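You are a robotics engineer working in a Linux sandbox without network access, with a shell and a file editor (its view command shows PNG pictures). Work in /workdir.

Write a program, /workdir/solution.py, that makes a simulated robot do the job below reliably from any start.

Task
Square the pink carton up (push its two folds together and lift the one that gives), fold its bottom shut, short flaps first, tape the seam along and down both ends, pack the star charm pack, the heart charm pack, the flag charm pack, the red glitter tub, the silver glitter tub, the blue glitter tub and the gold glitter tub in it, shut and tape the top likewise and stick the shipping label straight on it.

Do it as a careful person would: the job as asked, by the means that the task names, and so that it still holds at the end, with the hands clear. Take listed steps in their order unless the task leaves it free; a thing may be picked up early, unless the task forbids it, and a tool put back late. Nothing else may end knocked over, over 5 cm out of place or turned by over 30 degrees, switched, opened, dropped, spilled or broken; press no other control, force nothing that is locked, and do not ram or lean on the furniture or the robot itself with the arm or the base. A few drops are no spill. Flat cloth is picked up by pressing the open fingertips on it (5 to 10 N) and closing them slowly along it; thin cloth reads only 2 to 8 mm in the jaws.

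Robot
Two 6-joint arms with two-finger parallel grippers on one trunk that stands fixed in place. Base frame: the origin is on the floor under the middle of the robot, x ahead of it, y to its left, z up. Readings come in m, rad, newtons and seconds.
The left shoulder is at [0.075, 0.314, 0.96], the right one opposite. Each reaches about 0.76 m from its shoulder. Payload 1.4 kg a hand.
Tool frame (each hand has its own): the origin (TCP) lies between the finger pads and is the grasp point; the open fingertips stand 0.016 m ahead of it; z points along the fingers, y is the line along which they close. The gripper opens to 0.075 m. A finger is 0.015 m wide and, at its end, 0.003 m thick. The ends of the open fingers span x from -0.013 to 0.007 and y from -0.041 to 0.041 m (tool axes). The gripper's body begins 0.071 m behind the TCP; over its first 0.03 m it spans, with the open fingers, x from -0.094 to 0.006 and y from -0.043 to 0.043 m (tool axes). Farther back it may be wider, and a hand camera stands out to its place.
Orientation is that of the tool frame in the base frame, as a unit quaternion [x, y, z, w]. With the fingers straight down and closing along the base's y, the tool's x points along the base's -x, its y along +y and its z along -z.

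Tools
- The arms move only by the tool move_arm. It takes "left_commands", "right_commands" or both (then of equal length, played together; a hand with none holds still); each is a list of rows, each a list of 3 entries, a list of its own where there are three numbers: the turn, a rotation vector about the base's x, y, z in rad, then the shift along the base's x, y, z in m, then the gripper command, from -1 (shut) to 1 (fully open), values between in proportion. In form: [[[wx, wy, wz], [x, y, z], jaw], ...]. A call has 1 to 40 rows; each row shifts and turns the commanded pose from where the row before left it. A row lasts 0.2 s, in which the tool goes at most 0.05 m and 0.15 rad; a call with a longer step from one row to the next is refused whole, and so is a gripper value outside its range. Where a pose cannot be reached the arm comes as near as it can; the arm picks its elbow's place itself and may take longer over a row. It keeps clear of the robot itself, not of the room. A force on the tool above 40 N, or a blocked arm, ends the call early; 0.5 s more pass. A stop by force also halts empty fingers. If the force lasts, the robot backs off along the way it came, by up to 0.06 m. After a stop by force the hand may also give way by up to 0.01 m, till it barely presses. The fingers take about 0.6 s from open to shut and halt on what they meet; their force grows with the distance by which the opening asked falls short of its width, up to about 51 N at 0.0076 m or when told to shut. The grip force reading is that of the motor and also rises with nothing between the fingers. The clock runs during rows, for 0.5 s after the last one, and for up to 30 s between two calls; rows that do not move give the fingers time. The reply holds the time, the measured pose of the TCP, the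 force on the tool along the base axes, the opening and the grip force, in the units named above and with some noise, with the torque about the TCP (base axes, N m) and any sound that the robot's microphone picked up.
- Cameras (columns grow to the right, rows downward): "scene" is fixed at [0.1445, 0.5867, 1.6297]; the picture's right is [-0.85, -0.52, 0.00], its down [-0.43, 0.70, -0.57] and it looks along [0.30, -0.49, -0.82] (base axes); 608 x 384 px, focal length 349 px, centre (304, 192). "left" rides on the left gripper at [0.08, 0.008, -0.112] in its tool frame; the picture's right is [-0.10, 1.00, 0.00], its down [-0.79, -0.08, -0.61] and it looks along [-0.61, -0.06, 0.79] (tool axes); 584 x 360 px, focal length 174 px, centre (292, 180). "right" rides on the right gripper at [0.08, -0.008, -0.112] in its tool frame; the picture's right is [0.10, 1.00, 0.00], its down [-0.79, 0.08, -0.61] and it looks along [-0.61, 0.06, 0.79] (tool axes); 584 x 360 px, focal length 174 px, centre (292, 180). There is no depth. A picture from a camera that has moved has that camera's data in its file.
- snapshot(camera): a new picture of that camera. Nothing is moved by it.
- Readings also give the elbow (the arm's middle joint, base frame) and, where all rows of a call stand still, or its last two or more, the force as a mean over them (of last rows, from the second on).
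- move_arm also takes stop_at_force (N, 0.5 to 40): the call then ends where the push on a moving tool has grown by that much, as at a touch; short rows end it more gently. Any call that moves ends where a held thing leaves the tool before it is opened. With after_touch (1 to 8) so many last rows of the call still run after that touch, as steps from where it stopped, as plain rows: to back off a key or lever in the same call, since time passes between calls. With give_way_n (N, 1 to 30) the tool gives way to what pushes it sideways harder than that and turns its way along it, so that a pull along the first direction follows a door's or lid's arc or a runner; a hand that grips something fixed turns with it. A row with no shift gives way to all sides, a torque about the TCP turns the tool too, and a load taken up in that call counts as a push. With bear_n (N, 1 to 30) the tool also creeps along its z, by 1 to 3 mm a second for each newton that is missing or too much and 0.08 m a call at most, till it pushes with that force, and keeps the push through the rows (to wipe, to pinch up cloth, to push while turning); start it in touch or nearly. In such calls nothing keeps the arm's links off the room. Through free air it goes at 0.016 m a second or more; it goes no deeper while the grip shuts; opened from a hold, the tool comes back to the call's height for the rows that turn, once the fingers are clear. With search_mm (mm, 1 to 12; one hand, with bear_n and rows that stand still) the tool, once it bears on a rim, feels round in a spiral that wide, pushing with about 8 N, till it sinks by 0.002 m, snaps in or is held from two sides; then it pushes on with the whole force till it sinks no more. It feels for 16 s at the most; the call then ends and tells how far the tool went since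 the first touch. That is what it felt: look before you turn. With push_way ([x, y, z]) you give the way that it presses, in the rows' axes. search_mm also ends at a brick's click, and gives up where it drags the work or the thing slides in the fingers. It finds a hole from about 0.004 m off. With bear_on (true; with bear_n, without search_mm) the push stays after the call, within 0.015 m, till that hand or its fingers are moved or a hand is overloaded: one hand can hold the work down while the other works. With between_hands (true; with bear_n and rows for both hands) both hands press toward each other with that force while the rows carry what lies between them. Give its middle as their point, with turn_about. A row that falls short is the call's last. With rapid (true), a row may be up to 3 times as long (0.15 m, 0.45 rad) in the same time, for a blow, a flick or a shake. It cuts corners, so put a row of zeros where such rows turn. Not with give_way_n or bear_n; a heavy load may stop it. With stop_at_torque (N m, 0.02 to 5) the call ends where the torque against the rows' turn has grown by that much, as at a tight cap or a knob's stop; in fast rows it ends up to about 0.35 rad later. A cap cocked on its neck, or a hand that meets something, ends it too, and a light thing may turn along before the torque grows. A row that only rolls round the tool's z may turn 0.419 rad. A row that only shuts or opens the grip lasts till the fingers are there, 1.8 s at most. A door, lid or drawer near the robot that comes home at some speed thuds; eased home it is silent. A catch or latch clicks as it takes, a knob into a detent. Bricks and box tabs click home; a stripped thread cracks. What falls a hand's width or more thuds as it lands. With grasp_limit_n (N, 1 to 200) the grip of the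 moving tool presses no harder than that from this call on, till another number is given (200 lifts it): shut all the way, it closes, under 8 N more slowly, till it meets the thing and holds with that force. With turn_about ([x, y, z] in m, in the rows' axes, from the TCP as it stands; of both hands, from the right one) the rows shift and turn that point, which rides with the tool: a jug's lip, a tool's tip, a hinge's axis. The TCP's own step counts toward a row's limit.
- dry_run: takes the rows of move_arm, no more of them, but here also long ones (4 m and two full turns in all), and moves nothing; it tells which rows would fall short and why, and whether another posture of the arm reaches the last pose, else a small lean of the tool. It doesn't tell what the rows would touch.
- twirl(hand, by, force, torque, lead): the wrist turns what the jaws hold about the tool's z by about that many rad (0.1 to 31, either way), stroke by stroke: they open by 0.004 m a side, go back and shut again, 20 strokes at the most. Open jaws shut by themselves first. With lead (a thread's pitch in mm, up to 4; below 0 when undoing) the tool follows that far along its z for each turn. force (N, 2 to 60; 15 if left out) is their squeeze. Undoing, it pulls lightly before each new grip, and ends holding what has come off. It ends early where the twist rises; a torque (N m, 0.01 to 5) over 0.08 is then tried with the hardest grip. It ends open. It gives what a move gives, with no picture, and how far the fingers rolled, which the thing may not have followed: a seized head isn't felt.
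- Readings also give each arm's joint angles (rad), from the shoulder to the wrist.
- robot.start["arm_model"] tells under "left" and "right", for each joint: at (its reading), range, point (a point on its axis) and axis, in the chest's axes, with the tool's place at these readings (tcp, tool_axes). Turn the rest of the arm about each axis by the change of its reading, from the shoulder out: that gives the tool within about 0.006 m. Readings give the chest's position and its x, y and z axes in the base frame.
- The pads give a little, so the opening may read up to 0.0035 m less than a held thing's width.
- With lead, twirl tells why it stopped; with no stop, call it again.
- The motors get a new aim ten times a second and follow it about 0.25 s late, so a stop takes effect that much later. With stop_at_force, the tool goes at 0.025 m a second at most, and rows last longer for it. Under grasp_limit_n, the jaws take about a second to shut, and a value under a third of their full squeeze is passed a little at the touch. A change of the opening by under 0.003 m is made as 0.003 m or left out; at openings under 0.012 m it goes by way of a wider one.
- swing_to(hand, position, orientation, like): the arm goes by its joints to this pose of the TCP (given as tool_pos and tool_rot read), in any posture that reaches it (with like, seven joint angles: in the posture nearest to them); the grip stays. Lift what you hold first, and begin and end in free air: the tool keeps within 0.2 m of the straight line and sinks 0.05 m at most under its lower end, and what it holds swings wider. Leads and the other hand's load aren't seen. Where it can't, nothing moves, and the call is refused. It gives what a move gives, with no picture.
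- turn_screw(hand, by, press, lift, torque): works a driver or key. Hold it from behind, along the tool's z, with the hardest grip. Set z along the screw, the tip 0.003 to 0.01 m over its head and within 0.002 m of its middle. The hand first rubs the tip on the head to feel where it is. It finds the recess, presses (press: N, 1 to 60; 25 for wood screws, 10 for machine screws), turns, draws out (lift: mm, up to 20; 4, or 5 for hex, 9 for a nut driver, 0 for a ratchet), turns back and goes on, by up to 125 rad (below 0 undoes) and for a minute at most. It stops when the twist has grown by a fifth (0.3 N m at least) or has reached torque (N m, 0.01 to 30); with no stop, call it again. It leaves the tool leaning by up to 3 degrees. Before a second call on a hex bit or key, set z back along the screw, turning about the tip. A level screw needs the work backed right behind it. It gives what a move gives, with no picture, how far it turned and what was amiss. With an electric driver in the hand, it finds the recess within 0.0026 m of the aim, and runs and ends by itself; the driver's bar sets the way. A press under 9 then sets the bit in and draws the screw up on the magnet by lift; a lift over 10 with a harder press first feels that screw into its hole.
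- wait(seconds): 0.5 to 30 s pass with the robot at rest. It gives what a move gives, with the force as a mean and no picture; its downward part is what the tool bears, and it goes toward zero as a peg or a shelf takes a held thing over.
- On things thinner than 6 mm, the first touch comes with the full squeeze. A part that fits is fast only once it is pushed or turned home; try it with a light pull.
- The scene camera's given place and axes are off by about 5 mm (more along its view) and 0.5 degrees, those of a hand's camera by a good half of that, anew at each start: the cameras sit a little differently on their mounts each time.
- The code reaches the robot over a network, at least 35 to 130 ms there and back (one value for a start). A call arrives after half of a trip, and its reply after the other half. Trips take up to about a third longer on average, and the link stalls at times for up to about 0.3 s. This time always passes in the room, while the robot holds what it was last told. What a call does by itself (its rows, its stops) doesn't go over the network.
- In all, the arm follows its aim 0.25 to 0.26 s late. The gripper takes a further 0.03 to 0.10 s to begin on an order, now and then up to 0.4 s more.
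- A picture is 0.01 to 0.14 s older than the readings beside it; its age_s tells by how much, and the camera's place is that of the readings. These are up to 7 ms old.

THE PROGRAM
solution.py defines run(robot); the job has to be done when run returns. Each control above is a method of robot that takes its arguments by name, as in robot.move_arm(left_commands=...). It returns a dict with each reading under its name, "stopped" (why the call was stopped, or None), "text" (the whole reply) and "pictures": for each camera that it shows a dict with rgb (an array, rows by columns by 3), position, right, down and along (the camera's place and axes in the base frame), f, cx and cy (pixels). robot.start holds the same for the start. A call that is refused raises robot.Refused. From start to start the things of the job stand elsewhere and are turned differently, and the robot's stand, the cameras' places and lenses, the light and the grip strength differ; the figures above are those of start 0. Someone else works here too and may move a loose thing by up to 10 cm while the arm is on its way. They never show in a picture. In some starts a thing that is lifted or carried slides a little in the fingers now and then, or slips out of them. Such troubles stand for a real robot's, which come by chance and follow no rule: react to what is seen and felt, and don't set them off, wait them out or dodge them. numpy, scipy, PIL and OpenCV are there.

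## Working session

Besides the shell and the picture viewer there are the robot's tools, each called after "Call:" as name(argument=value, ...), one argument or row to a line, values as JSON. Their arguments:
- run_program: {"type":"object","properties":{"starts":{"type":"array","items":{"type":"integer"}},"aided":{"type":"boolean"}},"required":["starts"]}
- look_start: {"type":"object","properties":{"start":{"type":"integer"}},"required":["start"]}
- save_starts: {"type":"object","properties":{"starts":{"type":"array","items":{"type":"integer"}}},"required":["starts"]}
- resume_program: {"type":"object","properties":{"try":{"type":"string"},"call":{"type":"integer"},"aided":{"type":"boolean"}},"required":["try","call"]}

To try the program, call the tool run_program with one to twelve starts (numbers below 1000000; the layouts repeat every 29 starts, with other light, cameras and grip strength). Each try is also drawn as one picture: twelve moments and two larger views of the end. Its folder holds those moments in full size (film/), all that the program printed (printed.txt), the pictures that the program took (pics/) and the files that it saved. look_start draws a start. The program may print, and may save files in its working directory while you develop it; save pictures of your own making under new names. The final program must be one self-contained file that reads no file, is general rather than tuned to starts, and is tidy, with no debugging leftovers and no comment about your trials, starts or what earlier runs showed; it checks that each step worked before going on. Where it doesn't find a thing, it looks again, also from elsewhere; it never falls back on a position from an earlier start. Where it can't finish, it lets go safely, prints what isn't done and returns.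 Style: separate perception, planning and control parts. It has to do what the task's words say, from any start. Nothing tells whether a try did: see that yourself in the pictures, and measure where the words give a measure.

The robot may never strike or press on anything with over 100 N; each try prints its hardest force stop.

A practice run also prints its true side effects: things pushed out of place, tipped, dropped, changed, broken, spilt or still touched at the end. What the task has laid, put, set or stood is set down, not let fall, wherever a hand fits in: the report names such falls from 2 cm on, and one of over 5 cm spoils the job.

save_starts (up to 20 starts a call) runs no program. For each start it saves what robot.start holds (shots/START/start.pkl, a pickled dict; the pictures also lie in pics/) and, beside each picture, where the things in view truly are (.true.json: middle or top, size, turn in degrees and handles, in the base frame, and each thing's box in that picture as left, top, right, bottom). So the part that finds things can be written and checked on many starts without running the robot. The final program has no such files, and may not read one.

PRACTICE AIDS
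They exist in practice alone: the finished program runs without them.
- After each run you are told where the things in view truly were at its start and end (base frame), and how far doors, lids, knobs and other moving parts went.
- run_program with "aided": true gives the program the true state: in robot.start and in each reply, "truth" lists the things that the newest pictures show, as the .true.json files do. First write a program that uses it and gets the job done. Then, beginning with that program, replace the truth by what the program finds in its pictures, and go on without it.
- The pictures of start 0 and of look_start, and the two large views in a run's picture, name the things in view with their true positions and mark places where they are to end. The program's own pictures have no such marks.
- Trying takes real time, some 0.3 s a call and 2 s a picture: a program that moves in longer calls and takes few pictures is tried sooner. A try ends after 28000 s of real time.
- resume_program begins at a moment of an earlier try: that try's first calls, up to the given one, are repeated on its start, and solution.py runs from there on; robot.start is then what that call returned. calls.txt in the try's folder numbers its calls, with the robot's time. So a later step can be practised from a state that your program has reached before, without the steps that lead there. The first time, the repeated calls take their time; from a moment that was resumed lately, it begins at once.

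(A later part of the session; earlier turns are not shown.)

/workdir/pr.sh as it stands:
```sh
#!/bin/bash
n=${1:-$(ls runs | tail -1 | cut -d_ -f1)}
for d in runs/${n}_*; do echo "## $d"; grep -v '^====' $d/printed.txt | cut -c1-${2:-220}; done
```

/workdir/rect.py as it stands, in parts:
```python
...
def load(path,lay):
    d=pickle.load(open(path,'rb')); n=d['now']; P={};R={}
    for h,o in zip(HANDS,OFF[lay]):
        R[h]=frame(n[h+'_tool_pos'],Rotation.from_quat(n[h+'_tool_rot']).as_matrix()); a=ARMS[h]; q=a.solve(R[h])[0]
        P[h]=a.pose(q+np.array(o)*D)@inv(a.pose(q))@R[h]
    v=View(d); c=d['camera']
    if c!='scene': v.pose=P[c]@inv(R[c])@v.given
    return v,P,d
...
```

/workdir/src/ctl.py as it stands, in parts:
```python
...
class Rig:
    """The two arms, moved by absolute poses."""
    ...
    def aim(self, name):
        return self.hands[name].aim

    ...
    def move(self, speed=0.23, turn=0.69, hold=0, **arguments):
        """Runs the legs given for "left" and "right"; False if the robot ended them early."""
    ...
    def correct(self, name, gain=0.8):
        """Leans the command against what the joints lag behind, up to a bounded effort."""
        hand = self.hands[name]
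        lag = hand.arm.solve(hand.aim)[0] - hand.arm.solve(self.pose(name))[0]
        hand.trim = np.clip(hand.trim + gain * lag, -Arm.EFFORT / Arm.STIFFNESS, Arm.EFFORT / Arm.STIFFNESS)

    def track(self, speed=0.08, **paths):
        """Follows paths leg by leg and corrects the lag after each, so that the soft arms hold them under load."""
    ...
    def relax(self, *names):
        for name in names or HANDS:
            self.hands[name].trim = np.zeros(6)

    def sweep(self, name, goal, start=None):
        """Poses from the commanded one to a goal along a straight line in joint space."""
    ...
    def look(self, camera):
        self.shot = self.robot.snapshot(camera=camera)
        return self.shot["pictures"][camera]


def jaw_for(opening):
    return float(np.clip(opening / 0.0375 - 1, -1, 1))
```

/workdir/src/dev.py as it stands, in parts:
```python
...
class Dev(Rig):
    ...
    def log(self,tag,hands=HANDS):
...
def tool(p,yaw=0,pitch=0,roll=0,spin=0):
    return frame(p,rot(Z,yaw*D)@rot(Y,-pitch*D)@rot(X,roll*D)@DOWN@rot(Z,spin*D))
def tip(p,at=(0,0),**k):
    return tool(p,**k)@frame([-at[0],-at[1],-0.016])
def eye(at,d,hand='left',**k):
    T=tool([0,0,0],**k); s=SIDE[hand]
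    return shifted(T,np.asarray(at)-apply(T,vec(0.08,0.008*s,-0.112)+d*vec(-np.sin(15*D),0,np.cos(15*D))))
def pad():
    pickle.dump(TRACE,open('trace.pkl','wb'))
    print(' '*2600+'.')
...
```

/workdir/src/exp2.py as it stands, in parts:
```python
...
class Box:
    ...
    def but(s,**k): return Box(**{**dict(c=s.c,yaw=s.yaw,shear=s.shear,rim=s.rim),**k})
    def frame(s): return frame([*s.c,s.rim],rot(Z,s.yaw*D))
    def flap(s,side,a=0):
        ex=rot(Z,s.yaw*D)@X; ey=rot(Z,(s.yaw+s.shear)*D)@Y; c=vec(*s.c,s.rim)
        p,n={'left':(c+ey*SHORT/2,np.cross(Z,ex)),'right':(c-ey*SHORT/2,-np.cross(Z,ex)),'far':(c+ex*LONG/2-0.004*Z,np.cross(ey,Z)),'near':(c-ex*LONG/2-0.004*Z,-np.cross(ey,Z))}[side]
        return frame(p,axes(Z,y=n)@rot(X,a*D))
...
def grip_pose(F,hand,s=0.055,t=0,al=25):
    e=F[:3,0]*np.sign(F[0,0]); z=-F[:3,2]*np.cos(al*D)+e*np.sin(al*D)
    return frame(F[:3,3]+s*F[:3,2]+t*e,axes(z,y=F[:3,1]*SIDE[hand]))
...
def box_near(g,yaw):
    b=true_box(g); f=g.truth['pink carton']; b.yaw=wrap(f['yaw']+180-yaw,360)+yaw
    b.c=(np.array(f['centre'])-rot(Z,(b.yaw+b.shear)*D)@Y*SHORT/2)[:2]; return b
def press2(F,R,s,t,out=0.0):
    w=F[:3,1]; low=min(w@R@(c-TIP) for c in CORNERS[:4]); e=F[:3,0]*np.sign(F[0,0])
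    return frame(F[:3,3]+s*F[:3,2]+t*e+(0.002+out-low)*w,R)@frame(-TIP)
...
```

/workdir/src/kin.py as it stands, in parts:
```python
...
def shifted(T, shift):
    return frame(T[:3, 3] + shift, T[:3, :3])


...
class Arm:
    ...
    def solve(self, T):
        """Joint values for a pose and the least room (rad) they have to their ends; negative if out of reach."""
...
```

Call:
resume_program(
  try="022_start6",
  call=96,
  aided=true,
)

```text
start 6: the program ran to its end; ended at 129 s after 19 calls; force stops 2, the hardest at 48 N; side effects: none; picture: runs/023_start6/film.png
truly, at the start (base frame, m): pink carton middle [0.425, -0.185, 0.742], turned -90.0 degrees; star charm pack middle [0.478, 0.131, 0.753], turned -69.0 degrees; pink carton inside top [0.38, -0.185, 0.818], turned -90.0 degrees; heart charm pack middle [0.355, 0.06, 0.753], turned -59.0 degrees; flag charm pack middle [0.457, -0.022, 0.753], turned -179.0 degrees; red glitter tub middle [0.265, -0.044, 0.758], turned -135.0 degrees; silver glitter tub middle [0.473, 0.048, 0.758], turned -3.0 degrees; blue glitter tub middle [0.278, 0.086, 0.758], turned 88.0 degrees; gold glitter tub middle [0.552, 0.169, 0.758], turned 70.0 degrees; shipping label middle [0.573, 0.07, 0.815], turned -90.0 degrees; pink carton left bottom flap middle [0.34, -0.15, 0.748], turned to 0.0 degrees (shut 90.0, open 0.0); pink carton front bottom flap middle [0.336, -0.185, 0.742], turned to 0.0 degrees (shut 90.0, open 0.0); pink carton left wall middle [0.425, -0.15, 0.748], turned to 2.0 degrees (shut 90.0, open 0.0); pink carton back bottom flap middle [0.336, -0.335, 0.751], turned to 0.0 degrees (shut 90.0, open 0.0); pink carton left top flap middle [0.51, -0.15, 0.748], turned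 to 0.0 degrees (shut 90.0, open 0.0); pink carton back wall middle [0.425, -0.335, 0.751], turned to 178.0 degrees (shut 90.0, open 0.0)
truly, at the end (base frame, m): pink carton middle [0.547, -0.137, 0.866], turned 88.0 degrees; star charm pack middle [0.478, 0.131, 0.753], turned -69.0 degrees; pink carton inside top [0.471, -0.134, 0.911], turned 88.0 degrees; heart charm pack middle [0.355, 0.06, 0.753], turned -59.0 degrees; flag charm pack middle [0.465, 0.011, 0.753], turned 174.0 degrees; red glitter tub middle [0.265, -0.044, 0.758], turned -135.0 degrees; silver glitter tub middle [0.474, 0.056, 0.758], turned -2.0 degrees; gold glitter tub middle [0.552, 0.169, 0.758], turned 70.0 degrees; shipping label middle [0.573, 0.07, 0.815], turned -90.0 degrees; pink carton right bottom flap middle [0.472, -0.056, 0.924], turned to 73.7 degrees (shut 90.0, open 0.0); pink carton left bottom flap middle [0.47, -0.205, 0.91], turned to 94.5 degrees (shut 90.0, open 0.0); pink carton left wall middle [0.467, -0.243, 0.866], turned to 87.4 degrees (shut 90.0, open 0.0); pink carton front bottom flap middle [0.548, -0.137, 0.955], turned to -1.5 degrees (shut 90.0, open 0.0); pink carton right wall middle [0.474, -0.019, 0.866], turned to 87.4 degrees (shut 90.0, open 0.0); pink carton back bottom flap middle [0.382, -0.125, 0.953], turned to -18.4 degrees (shut 90.0, open 0.0); pink carton back wall middle [0.394, -0.125, 0.866], turned to 92.6 degrees (shut 90.0, open 0.0)
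truly, parts that move: pink carton left bottom flap turns from 90 (shut) to 0 (open) degrees: 0 at the start, 0 to 149.8 on the way, 94.5 at the end; pink carton front bottom flap turns from 90 (shut) to 0 (open) degrees: 0 at the start, -3.7 to 0 on the way, -1.5 at the end; pink carton left wall turns from 90 (shut) to 0 (open) degrees: 2 at the start, 2 to 87.8 on the way, 87.4 at the end; pink carton back bottom flap turns from 90 (shut) to 0 (open) degrees: 0 at the start, -18.4 to 0 on the way, -18.4 at the end; pink carton left top flap turns from 90 (shut) to 0 (open) degrees: 0 at the start, 0 to 0.2 on the way, 0.2 at the end; pink carton back wall turns from 90 (shut) to 0 (open) degrees: 178 at the start, 92.1 to 178 on the way, 92.6 at the end; pink carton right bottom flap turns from 90 (shut) to 0 (open) degrees: 30.6 at the start, 30.6 to 129.7 on the way, 73.7 at the end; pink carton right wall turns from 90 (shut) to 0 (open) degrees: 81.3 at the start, 81.3 to 87.9 on the way, 87.4 at the end
                                                                                                                                                                                                                                                                                                                                                                                                                                                                                                                                                                                                                                                                                                                                                                                                                                                                                                                                                                                                                                                                                                                                                                                                                                                                                                                                                                                                                            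                                                                                                                                                                                                                                                                                                                                                                                                                                                                                                                                                                                                                                                                                                                                                                                                                                                                                                                                                                                                                                                                                                                                                                      .
```

```bash
cd /workdir; ./pr.sh 023 260 | grep -v '^ *\.*$'; tail -5 runs/023_start6/calls.txt
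```

```text
## runs/023_start6
resumed True
{'c': array([ 0.4609, -0.1387]), 'yaw': -93.0, 'shear': -4.799999999999997, 'rim': 0.917}
[120.0] ready  l(479,-75,964) e(1,0,3) F(0,0,2) P(3,-4,-8) r(452,-237,977) e(-12,1,-12) F(1,0,1) P(-1,-2,16) | C[0.536, -0.149, 0.866] y87 t90 bbf=-18 bw=95 fbf=-2 lbf=35 lw=85 rbf=72 rw=85
[122.0] at60   l(479,-80,944) e(1,0,-1) F(3,-2,2) P(0,0,1) r(470,-207,965) e(2,-1,4) F(-2,-2,7) P(-1,-1,9) | C[0.543, -0.138, 0.866] y89 t90 bbf=-18 bw=96 fbf=-4 lbf=49 lw=84 rbf=73 rw=84
[123.7] at90   l(477,-82,935) e(-1,1,3) F(1,1,2) P(2,-2,-2) r(475,-195,936) e(5,2,3) F(-2,-1,8) P(-3,-2,7) | C[0.551, -0.135, 0.865] y88 t90 bbf=-18 bw=93 fbf=-2 lbf=84 lw=87 rbf=80 rw=87
[125.3] at120  l(478,-82,904) e(0,-3,2) F(0,0,2) P(4,-2,-5) r(464,-197,901) e(-5,3,-3) F(0,4,4) P(-3,-5,13) | C[0.548, -0.136, 0.866] y88 t90 bbf=-18 bw=93 fbf=-2 lbf=127 lw=87 rbf=108 rw=87
[127.0] at142  l(481,-71,882) e(1,-4,0) F(4,-6,2) P(1,1,-2) r(466,-212,884) e(-1,1,0) F(0,3,3) P(-2,-5,10) | C[0.548, -0.136, 0.866] y88 t90 bw=93 fbf=-2 lbf=150 lw=87 rbf=130 rw=87
[128.8] back   l(485,-57,980) e(4,-1,-2) F(1,0,-3) P(-4,3,5) r(465,-223,973) e(0,1,-12) F(0,1,-2) P(-6,-3,21) | C[0.547, -0.137, 0.866] y88 t90 bbf=-18 bw=93 fbf=-2 lbf=94 lw=87 rbf=74 rw=87
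111 127.0 s snapshot
112 128.8 s move_arm
113 128.9 s snapshot
114 129.0 s snapshot
115 129.1 s snapshot
```

```bash
cd /workdir
cat >> src/exp2.py <<'E'
def turn_box(g,b,goal,a=-18):
    G=lambda x,s=0.055: grip_pose(x.flap('right',a),'right',s=s,al=12)
    g.move(left=g.sweep('left',eye([0.42,-0.15,0.88],0.46,yaw=-60,pitch=55)))
    g.move(right=g.sweep('right',G(b,0.11))+[0.3]); g.move(right=G(b),speed=0.1); g.move(right=-1,hold=3); g.log('grip',['right'])
    mid=lambda k: b.but(c=b.c+k*(goal.c-b.c),yaw=b.yaw+k*(goal.yaw-b.yaw),rim=b.rim+0.002)
    g.move(right=[G(mid(k)) for k in (0,.25,.5,.75,1)],turn=0.45,speed=0.1); g.correct('right'); g.move(right=G(goal),hold=1); g.log('turned',['right']); g.relax()
    g.move(right=[0.3,G(goal,0.1)]); g.look('left'); g.log('free',['right'])
def shut_long(g,b,tl=-0.04,tr=0.04):
    R={'left':tool([0,0,0],yaw=b.yaw-55,pitch=40)[:3,:3],'right':tool([0,0,0],yaw=b.yaw,pitch=18,roll=28)[:3,:3]}
    P=lambda h,a,out=0,s=0.06: press2(b.flap(h,a),R[h],s,tl if h=='left' else tr,out)
    a0={'left':0,'right':-18}
    g.move(**{h:[-1]+g.sweep(h,P(h,a0[h],0.03,0.095))+[P(h,a0[h],0.012)] for h in HANDS}); g.log('ready')
    for h in HANDS: g.correct(h)
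    for a in (0,20,40,55,70,82,91):
        g.track(**{h:[P(h,a)] for h in HANDS})
        if a in (20,55,82,91): g.look('scene'); g.log(f'at{a}')
    g.look('left'); g.look('right')
    H=b.frame()@tip([tl,0,0.002],at=(0.003,0),yaw=-55,pitch=40)
    g.move(left=(shifted(H,0.003*Z),jaw_for(0.066)),hold=2); g.move(left=(H,-5*Z)); g.log('hold')
    g.relax('right'); g.move(right=[P('right',90,0.05)]); g.look('left'); g.look('right'); g.look('scene'); g.log('alone')
    g.memo['b']=b
E
cat > solution.py <<'E'
import sys; sys.path.insert(0,'/workdir/src')
from exp2 import *
def run(robot):
    g=Dev(robot); g.look('left'); b=box_near(g,-90); goal=Box([0.42,-0.14],0,b.shear)
    g.move(right=frame([0.4,-0.27,1.03],tool([0,0,0],pitch=25)[:3,:3]))
    turn_box(g,b,goal)
    b=goal if 'fake' in os.getcwd() else box_near(g,0); print(vars(b))
    shut_long(g,b)
    pad()
E
timeout 60 python3 fk.py 023_start6 128.8
```

```text
resumed True time 158 0 warnings
```

Call:
resume_program(
  try="023_start6",
  call=112,
  aided=true,
)

```text
start 6: the program ran to its end; ended at 161 s after 30 calls; force stops 0; side effects: none; picture: runs/024_start6/film.png
truly, at the start (base frame, m): pink carton middle [0.425, -0.185, 0.742], turned -90.0 degrees; star charm pack middle [0.478, 0.131, 0.753], turned -69.0 degrees; pink carton inside top [0.38, -0.185, 0.818], turned -90.0 degrees; heart charm pack middle [0.355, 0.06, 0.753], turned -59.0 degrees; flag charm pack middle [0.457, -0.022, 0.753], turned -179.0 degrees; red glitter tub middle [0.265, -0.044, 0.758], turned -135.0 degrees; silver glitter tub middle [0.473, 0.048, 0.758], turned -3.0 degrees; blue glitter tub middle [0.278, 0.086, 0.758], turned 88.0 degrees; gold glitter tub middle [0.552,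 0.169, 0.758], turned 70.0 degrees; shipping label middle [0.573, 0.07, 0.815], turned -90.0 degrees; pink carton left bottom flap middle [0.34, -0.15, 0.748], turned to 0.0 degrees (shut 90.0, open 0.0); pink carton front bottom flap middle [0.336, -0.185, 0.742], turned to 0.0 degrees (shut 90.0, open 0.0); pink carton left wall middle [0.425, -0.15, 0.748], turned to 2.0 degrees (shut 90.0, open 0.0); pink carton back bottom flap middle [0.336, -0.335, 0.751], turned to 0.0 degrees (shut 90.0, open 0.0); pink carton left top flap middle [0.51, -0.15, 0.748], turned to 0.0 degrees (shut 90.0, open 0.0); pink carton back wall middle [0.425, -0.335, 0.751], turned to 178.0 degrees (shut 90.0, open 0.0)
truly, at the end (base frame, m): pink carton middle [0.491, -0.15, 0.866], turned 76.0 degrees; star charm pack middle [0.478, 0.131, 0.753], turned -69.0 degrees; pink carton inside top [0.417, -0.132, 0.911], turned 76.0 degrees; heart charm pack middle [0.355, 0.06, 0.753], turned -59.0 degrees; flag charm pack middle [0.464, 0.012, 0.753], turned 172.0 degrees; red glitter tub middle [0.265, -0.044, 0.758], turned -135.0 degrees; silver glitter tub middle [0.474, 0.056, 0.758], turned -2.0 degrees; blue glitter tub middle [0.278, 0.086, 0.758], turned 88.0 degrees; gold glitter tub middle [0.552, 0.169, 0.758], turned 70.0 degrees; shipping label middle [0.573, 0.07, 0.815], turned -90.0 degrees; pink carton back bottom flap middle [0.332, -0.103, 0.953], turned to -19.1 degrees (shut 90.0, open 0.0); pink carton right bottom flap middle [0.435, -0.055, 0.924], turned to 73.3 degrees (shut 90.0, open 0.0); pink carton back wall middle [0.344, -0.106, 0.866], turned to 92.8 degrees (shut 90.0, open 0.0); pink carton left bottom flap middle [0.401, -0.201, 0.921], turned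 to 77.4 degrees (shut 90.0, open 0.0); pink carton front bottom flap middle [0.492, -0.151, 0.955], turned to -1.4 degrees (shut 90.0, open 0.0); pink carton right wall middle [0.445, -0.02, 0.866], turned to 87.2 degrees (shut 90.0, open 0.0)
truly, parts that move: pink carton left bottom flap turns from 90 (shut) to 0 (open) degrees: 0 at the start, 0 to 149.8 on the way, 77.4 at the end; pink carton front bottom flap turns from 90 (shut) to 0 (open) degrees: 0 at the start, -3.7 to 0 on the way, -1.4 at the end; pink carton left wall turns from 90 (shut) to 0 (open) degrees: 2 at the start, 2 to 87.4 on the way, 87.2 at the end; pink carton back bottom flap turns from 90 (shut) to 0 (open) degrees: 0 at the start, -19.5 to 0 on the way, -19.1 at the end; pink carton left top flap turns from 90 (shut) to 0 (open) degrees: 0 at the start, 0 to 0.2 on the way, 0.2 at the end; pink carton back wall turns from 90 (shut) to 0 (open) degrees: 178 at the start, 92.6 to 178 on the way, 92.8 at the end; pink carton right bottom flap turns from 90 (shut) to 0 (open) degrees: 72.1 at the start, 72.1 to 129.5 on the way, 73.3 at the end; pink carton right wall turns from 90 (shut) to 0 (open) degrees: 85.2 at the start, 83.7 to 87.4 on the way, 87.2 at the end
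                                                                                                                                                                                                                                                                                                                                                                                                                                                                                                                                                                                                                                                                                                                                                                                                                                                                                                                                                                                                                                                                                                                                                                                                                                                                                                                                                                                                                                                                                                                                                                                                                                                                                                                                                                                                                                                                                                                                                                                                                                                                                                                                                                                                                                                                                                                                                                                                                                                                                                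                                                                                                  .
```

```bash
cd /workdir; ./pr.sh 024 260 | grep -v '^ *\.*$'; tail -5 runs/024_start6/calls.txt
```

```text
## runs/024_start6
resumed True
[140.5] grip   r(372,-123,958) e(-7,1,-11) F(-2,-1,0) P(-17,-20,46) | C[0.52, -0.144, 0.876] y81 t94 bbf=-20 bw=93 fbf=-1 lbf=77 lw=87 rbf=73 rw=87
[146.7] turned r(400,-232,957) e(-16,1,-12) F(-5,0,-2) P(0,-11,43) | C[0.517, -0.139, 0.866] y84 t90 bbf=-19 bw=93 fbf=-1 lbf=77 lw=87 rbf=73
[147.9] free   r(418,-245,999) e(1,1,-13) F(1,0,-1) P(-6,-14,55) | C[0.517, -0.139, 0.866] y84 t90 bbf=-19 bw=93 fbf=-1 lbf=77 lw=87 rbf=73
{'c': array([ 0.442 , -0.1274]), 'yaw': -96.0, 'shear': -2.799999999999997, 'rim': 0.917}
UNREACHABLE left [ 0.378 -0.011  1.012] [ 0.66  0.66  0.82  1.58  1.02 -1.61] -0.05
UNREACHABLE right [ 0.321 -0.081  0.999] [0.82 0.11 1.64 1.33 2.03 2.13] -0.07
STOP None [('right hand o', 'row 11 (row 11: the arm would meet the other arm; short by 0.004 m and 0.035 rad)')]
[151.2] ready  l(378,5,1016) e(0,0,0) F(-3,3,-3) P(0,0,0) r(331,-103,986) e(0,0,0) F(3,3,1) P(0,0,0) | C[0.491, -0.15, 0.866] y76 t90 bbf=-19 btf=1 bw=93 fbf=-1 lbf=77 lw=87 rbf=73 rw=87
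UNREACHABLE left [ 0.39  -0.013  1.028] [ 0.66  0.66  0.76  1.55  1.04 -1.5 ] -0.02
UNREACHABLE right [ 0.352 -0.083  0.99 ] [0.76 0.1  1.71 1.16 2.05 2.06] -0.0
STOP None [('left hand ou', 'row 1 (row 1: the arm would meet the other arm; short by 0.016 m and 0.035 rad)'), ('right hand o', 'row 1 (row 1: the arm would meet the other arm; short by 0.004 m and 0.052 rad)')]
UNREACHABLE left [ 0.385 -0.011  1.027] [ 0.66  0.66  0.77  1.57  1.04 -1.52] -0.04
UNREACHABLE right [ 0.367 -0.083  0.99 ] [0.74 0.14 1.67 1.15 2.07 2.09] -0.03
STOP None [('left hand ou', 'row 1 (row 1: the arm would meet the other arm; short by 0.015 m and 0.035 rad)'), ('right hand o', 'row 1 (row 1: the arm would meet the other arm; short by 0.003 m and 0.052 rad)')]
[152.8] at20   l(374,8,1016) e(0,0,0) F(-6,4,-4) P(0,0,0) r(332,-103,986) e(0,0,0) F(3,2,2) P(0,0,0) | C[0.491, -0.15, 0.866] y76 t90 bbf=-19 btf=1 bw=93 fbf=-1 lbf=77 lw=87 rbf=73 rw=87
UNREACHABLE left [ 0.384 -0.012  1.026] [ 0.66  0.65  0.77  1.57  1.04 -1.52] -0.03
UNREACHABLE right [ 0.383 -0.083  0.984] [0.72 0.18 1.66 1.11 2.08 2.09] -0.04
STOP None [('left hand ou', 'row 1 (row 1: the arm would meet the other arm; short by 0.016 m and 0.035 rad)'), ('right hand o', 'row 1 (row 1: the arm would meet the other arm; short by 0.005 m and 0.052 rad)')]
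UNREACHABLE left [ 0.383 -0.012  1.025] [ 0.66  0.65  0.79  1.56  1.04 -1.52] -0.02
UNREACHABLE right [ 0.391 -0.083  0.976] [0.7  0.2  1.66 1.08 2.08 2.08] -0.02
STOP None [('left hand ou', 'row 1 (row 1: the arm would meet the other arm; short by 0.016 m and 0.035 rad)'), ('right hand o', 'row 1 (row 1: the arm would meet the other arm; short by 0.006 m and 0.052 rad)')]
[154.4] at55   l(374,8,1016) e(0,0,0) F(-4,2,-3) P(0,0,0) r(332,-103,986) e(0,0,0) F(3,2,1) P(0,0,0) | C[0.491, -0.15, 0.866] y76 t90 bbf=-19 btf=1 bw=93 fbf=-1 lbf=77 lw=87 rbf=73 rw=87
UNREACHABLE left [ 0.382 -0.011  1.024] [ 0.66  0.64  0.8   1.55  1.04 -1.52] -0.01
UNREACHABLE right [ 0.397 -0.084  0.967] [0.69 0.22 1.68 1.04 2.08 2.06] -0.0
STOP None [('left hand ou', 'row 1 (row 1: the arm would meet the other arm; short by 0.015 m and 0.035 rad)'), ('right hand o', 'row 1 (row 1: the arm would meet the other arm; short by 0.006 m and 0.052 rad)')]
UNREACHABLE left [ 0.382 -0.012  1.024] [ 0.66  0.64  0.81  1.54  1.04 -1.52] -0.01
UNREACHABLE right [ 0.406 -0.082  0.956] [0.69 0.25 1.7  0.99 2.1  2.1 ] -0.05
STOP None [('left hand ou', 'row 1 (row 1: the arm would meet the other arm; short by 0.014 m and 0.035 rad)'), ('right hand o', 'row 1 (row 1: the arm would meet the other arm; short by 0.007 m and 0.052 rad)')]
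[156.1] at82   l(375,8,1016) e(0,0,0) F(-4,3,-2) P(0,0,0) r(332,-103,986) e(0,0,0) F(1,3,1) P(0,0,0) | C[0.491, -0.15, 0.866] y76 t90 bbf=-19 btf=1 bw=93 fbf=-1 lbf=77 lw=87 rbf=73 rw=87
UNREACHABLE left [ 0.382 -0.012  1.023] [ 0.66  0.64  0.82  1.54  1.04 -1.52] -0.01
UNREACHABLE right [ 0.407 -0.083  0.949] [0.69 0.25 1.72 0.96 2.1  2.1 ] -0.04
STOP None [('left hand ou', 'row 1 (row 1: the arm would meet the other arm; short by 0.016 m and 0.035 rad)'), ('right hand o', 'row 1 (row 1: the arm would meet the other arm; short by 0.007 m and 0.052 rad)')]
[157.0] at91   l(375,8,1016) e(0,0,0) F(-4,2,-2) P(0,0,0) r(332,-103,986) e(0,0,0) F(2,2,1) P(0,0,0) | C[0.491, -0.15, 0.866] y76 t90 bbf=-19 btf=1 bw=93 fbf=-1 lbf=77 lw=87 rbf=73 rw=87
UNREACHABLE left [ 0.397 -0.023  1.01 ] [ 0.65  0.86  0.49  1.73  1.   -1.64] -0.19
STOP None [('left hand ou', 'row 1 (row 1: joint 4 at its end (1 is at the shoulder); short by 0.025 m and 0.087 rad)')]
UNREACHABLE left [ 0.409 -0.034  1.005] [ 0.65  1.    0.24  1.82  1.   -1.67] -0.13
STOP None [('left hand ou', 'row 1 (row 1: joint 4 at its end (1 is at the shoulder); short by 0.029 m and 0.122 rad)')]
[159.3] hold   l(389,-8,1008) e(0,0,0) F(-6,4,-4) P(0,0,0) r(332,-103,986) e(0,0,0) F(-2,-2,-2) P(0,0,0) | C[0.491, -0.15, 0.866] y76 t90 bbf=-19 bw=93 fbf=-1 lbf=77 rbf=73 rw=87
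UNREACHABLE right [ 0.408 -0.082  0.99 ] [0.69 0.25 1.57 1.12 2.11 2.11] -0.05
STOP None [('right hand o', 'row 2 (row 2: the arm would meet the other arm; short by 0.014 m and 0.105 rad)')]
[160.3] alone  l(390,-8,1008) e(0,0,0) F(-5,3,-2) P(0,0,0) r(351,-100,986) e(0,0,0) F(-2,-3,-2) P(0,0,0) | C[0.491, -0.15, 0.866] y76 t90 bbf=-19 bw=93 fbf=-1 lbf=77 rbf=73 rw=87
138 159.3 s move_arm
139 160.3 s move_arm
140 160.3 s snapshot
141 160.4 s snapshot
142 160.5 s snapshot
```

```bash
cd /workdir; cat runs/024_start6/calls.txt | sed -n 112,122p; python3 - <<'E'
import pickle,sys
sys.path.insert(0,'/workdir/src')
from dev import *
T=pickle.load(open('/workdir/runs/024_start6/trace.pkl','rb'))
for r in T[:7]:
    H=r['hands']['right']; c=r['known']['pink carton']
    print(r['t'],r['right']['T'][:3,3],H.aim[:3,3],r['right']['w'],r['right']['F'],c['centre'],(ARMS['right'].solve(H.sent)[0]-ARMS['right'].solve(r['right']['read'])[0]).round(3))
E
```

```text
112 128.8 s move_arm
113 128.9 s snapshot
114 131.7 s move_arm
115 133.9 s move_arm
116 137.7 s move_arm
117 138.9 s move_arm
118 140.5 s move_arm
119 145.5 s move_arm
120 146.7 s move_arm
121 147.9 s move_arm
122 147.9 s snapshot
131.7 [ 0.3981 -0.2659  1.0174] [ 0.4  -0.27  1.03] 0.0 [ 0.6 -0.3 -2.1] [0.547, -0.137, 0.866] [ 0.009  0.035 -0.093  0.083  0.055  0.037]
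133.9 [ 0.3968 -0.2661  1.0176] [ 0.4  -0.27  1.03] 0.0 [ 1.1 -0.5 -1.8] [0.547, -0.137, 0.866] [ 0.009  0.036 -0.092  0.076  0.048  0.018]
137.7 [ 0.3574 -0.1219  1.0097] [ 0.3618 -0.1236  1.0216] 0.0486 [ 3.3 -0.2  3. ] [0.518, -0.144, 0.878] [-0.035  0.039 -0.087  0.076 -0.05  -0.032]
138.9 [ 0.3693 -0.1247  0.9585] [ 0.3788 -0.1242  0.9693] 0.0486 [-1.1  0.9  3.2] [0.505, -0.142, 0.891] [-0.033  0.043 -0.083  0.055 -0.049 -0.045]
140.5 [ 0.3718 -0.1232  0.958 ] [ 0.3788 -0.1242  0.9693] 0.0 [-2.05 -0.93  0.07] [0.52, -0.144, 0.876] [-0.034  0.039 -0.086  0.073 -0.048 -0.041]
145.5 [ 0.4136 -0.2315  0.9611] [ 0.4166 -0.2328  0.9713] 0.0 [-3.7  1.  -2.4] [0.517, -0.139, 0.866] [ 0.011  0.037 -0.097  0.091  0.028 -0.02 ]
146.7 [ 0.4005 -0.232   0.9574] [ 0.4166 -0.2328  0.9693] 0.0 [-5.1  0.4 -1.5] [0.517, -0.139, 0.866] [ 0.014  0.037 -0.093  0.08   0.047 -0.001]
```

View /workdir/runs/024_start6/film.png

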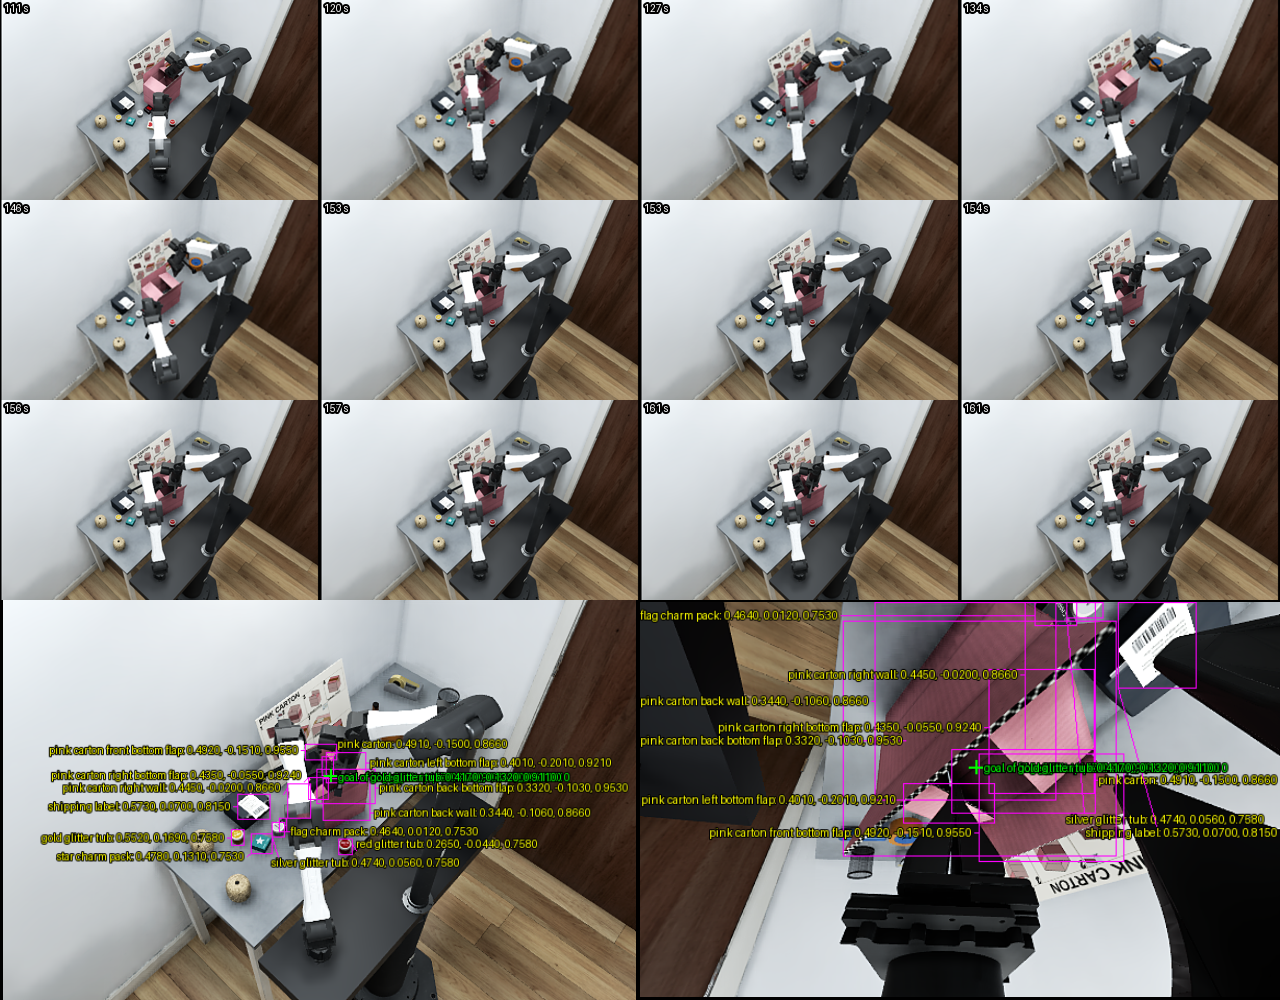

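```bash
cd /workdir; ls; ls src; ls runs | tail -30
```

```text
calib.pkl
calib.py
calib2.py
calib3.py
corr.pkl
fake.py
fk.py
lay.py
mont.py
pics
pr.sh
rect.py
runs
shots
solution.py
src
start0
up.py
v
vk.py
__pycache__
ctl.py
dev.py
exp.py
exp2.py
kin.py
vis.py
004_start0
005_start9
006_start10
006_start39
006_start6
007_start35
007_start6
007_start64
008_start35
008_start6
009_start10
009_start39
009_start68
009_start97
010_start10
010_start39
011_start10
012_start39
013_start39
014_start39
015_start6
016_start6
017_start6
018_start6
019_start6
020_start6
021_start6
022_start6
023_start6
024_start6
```

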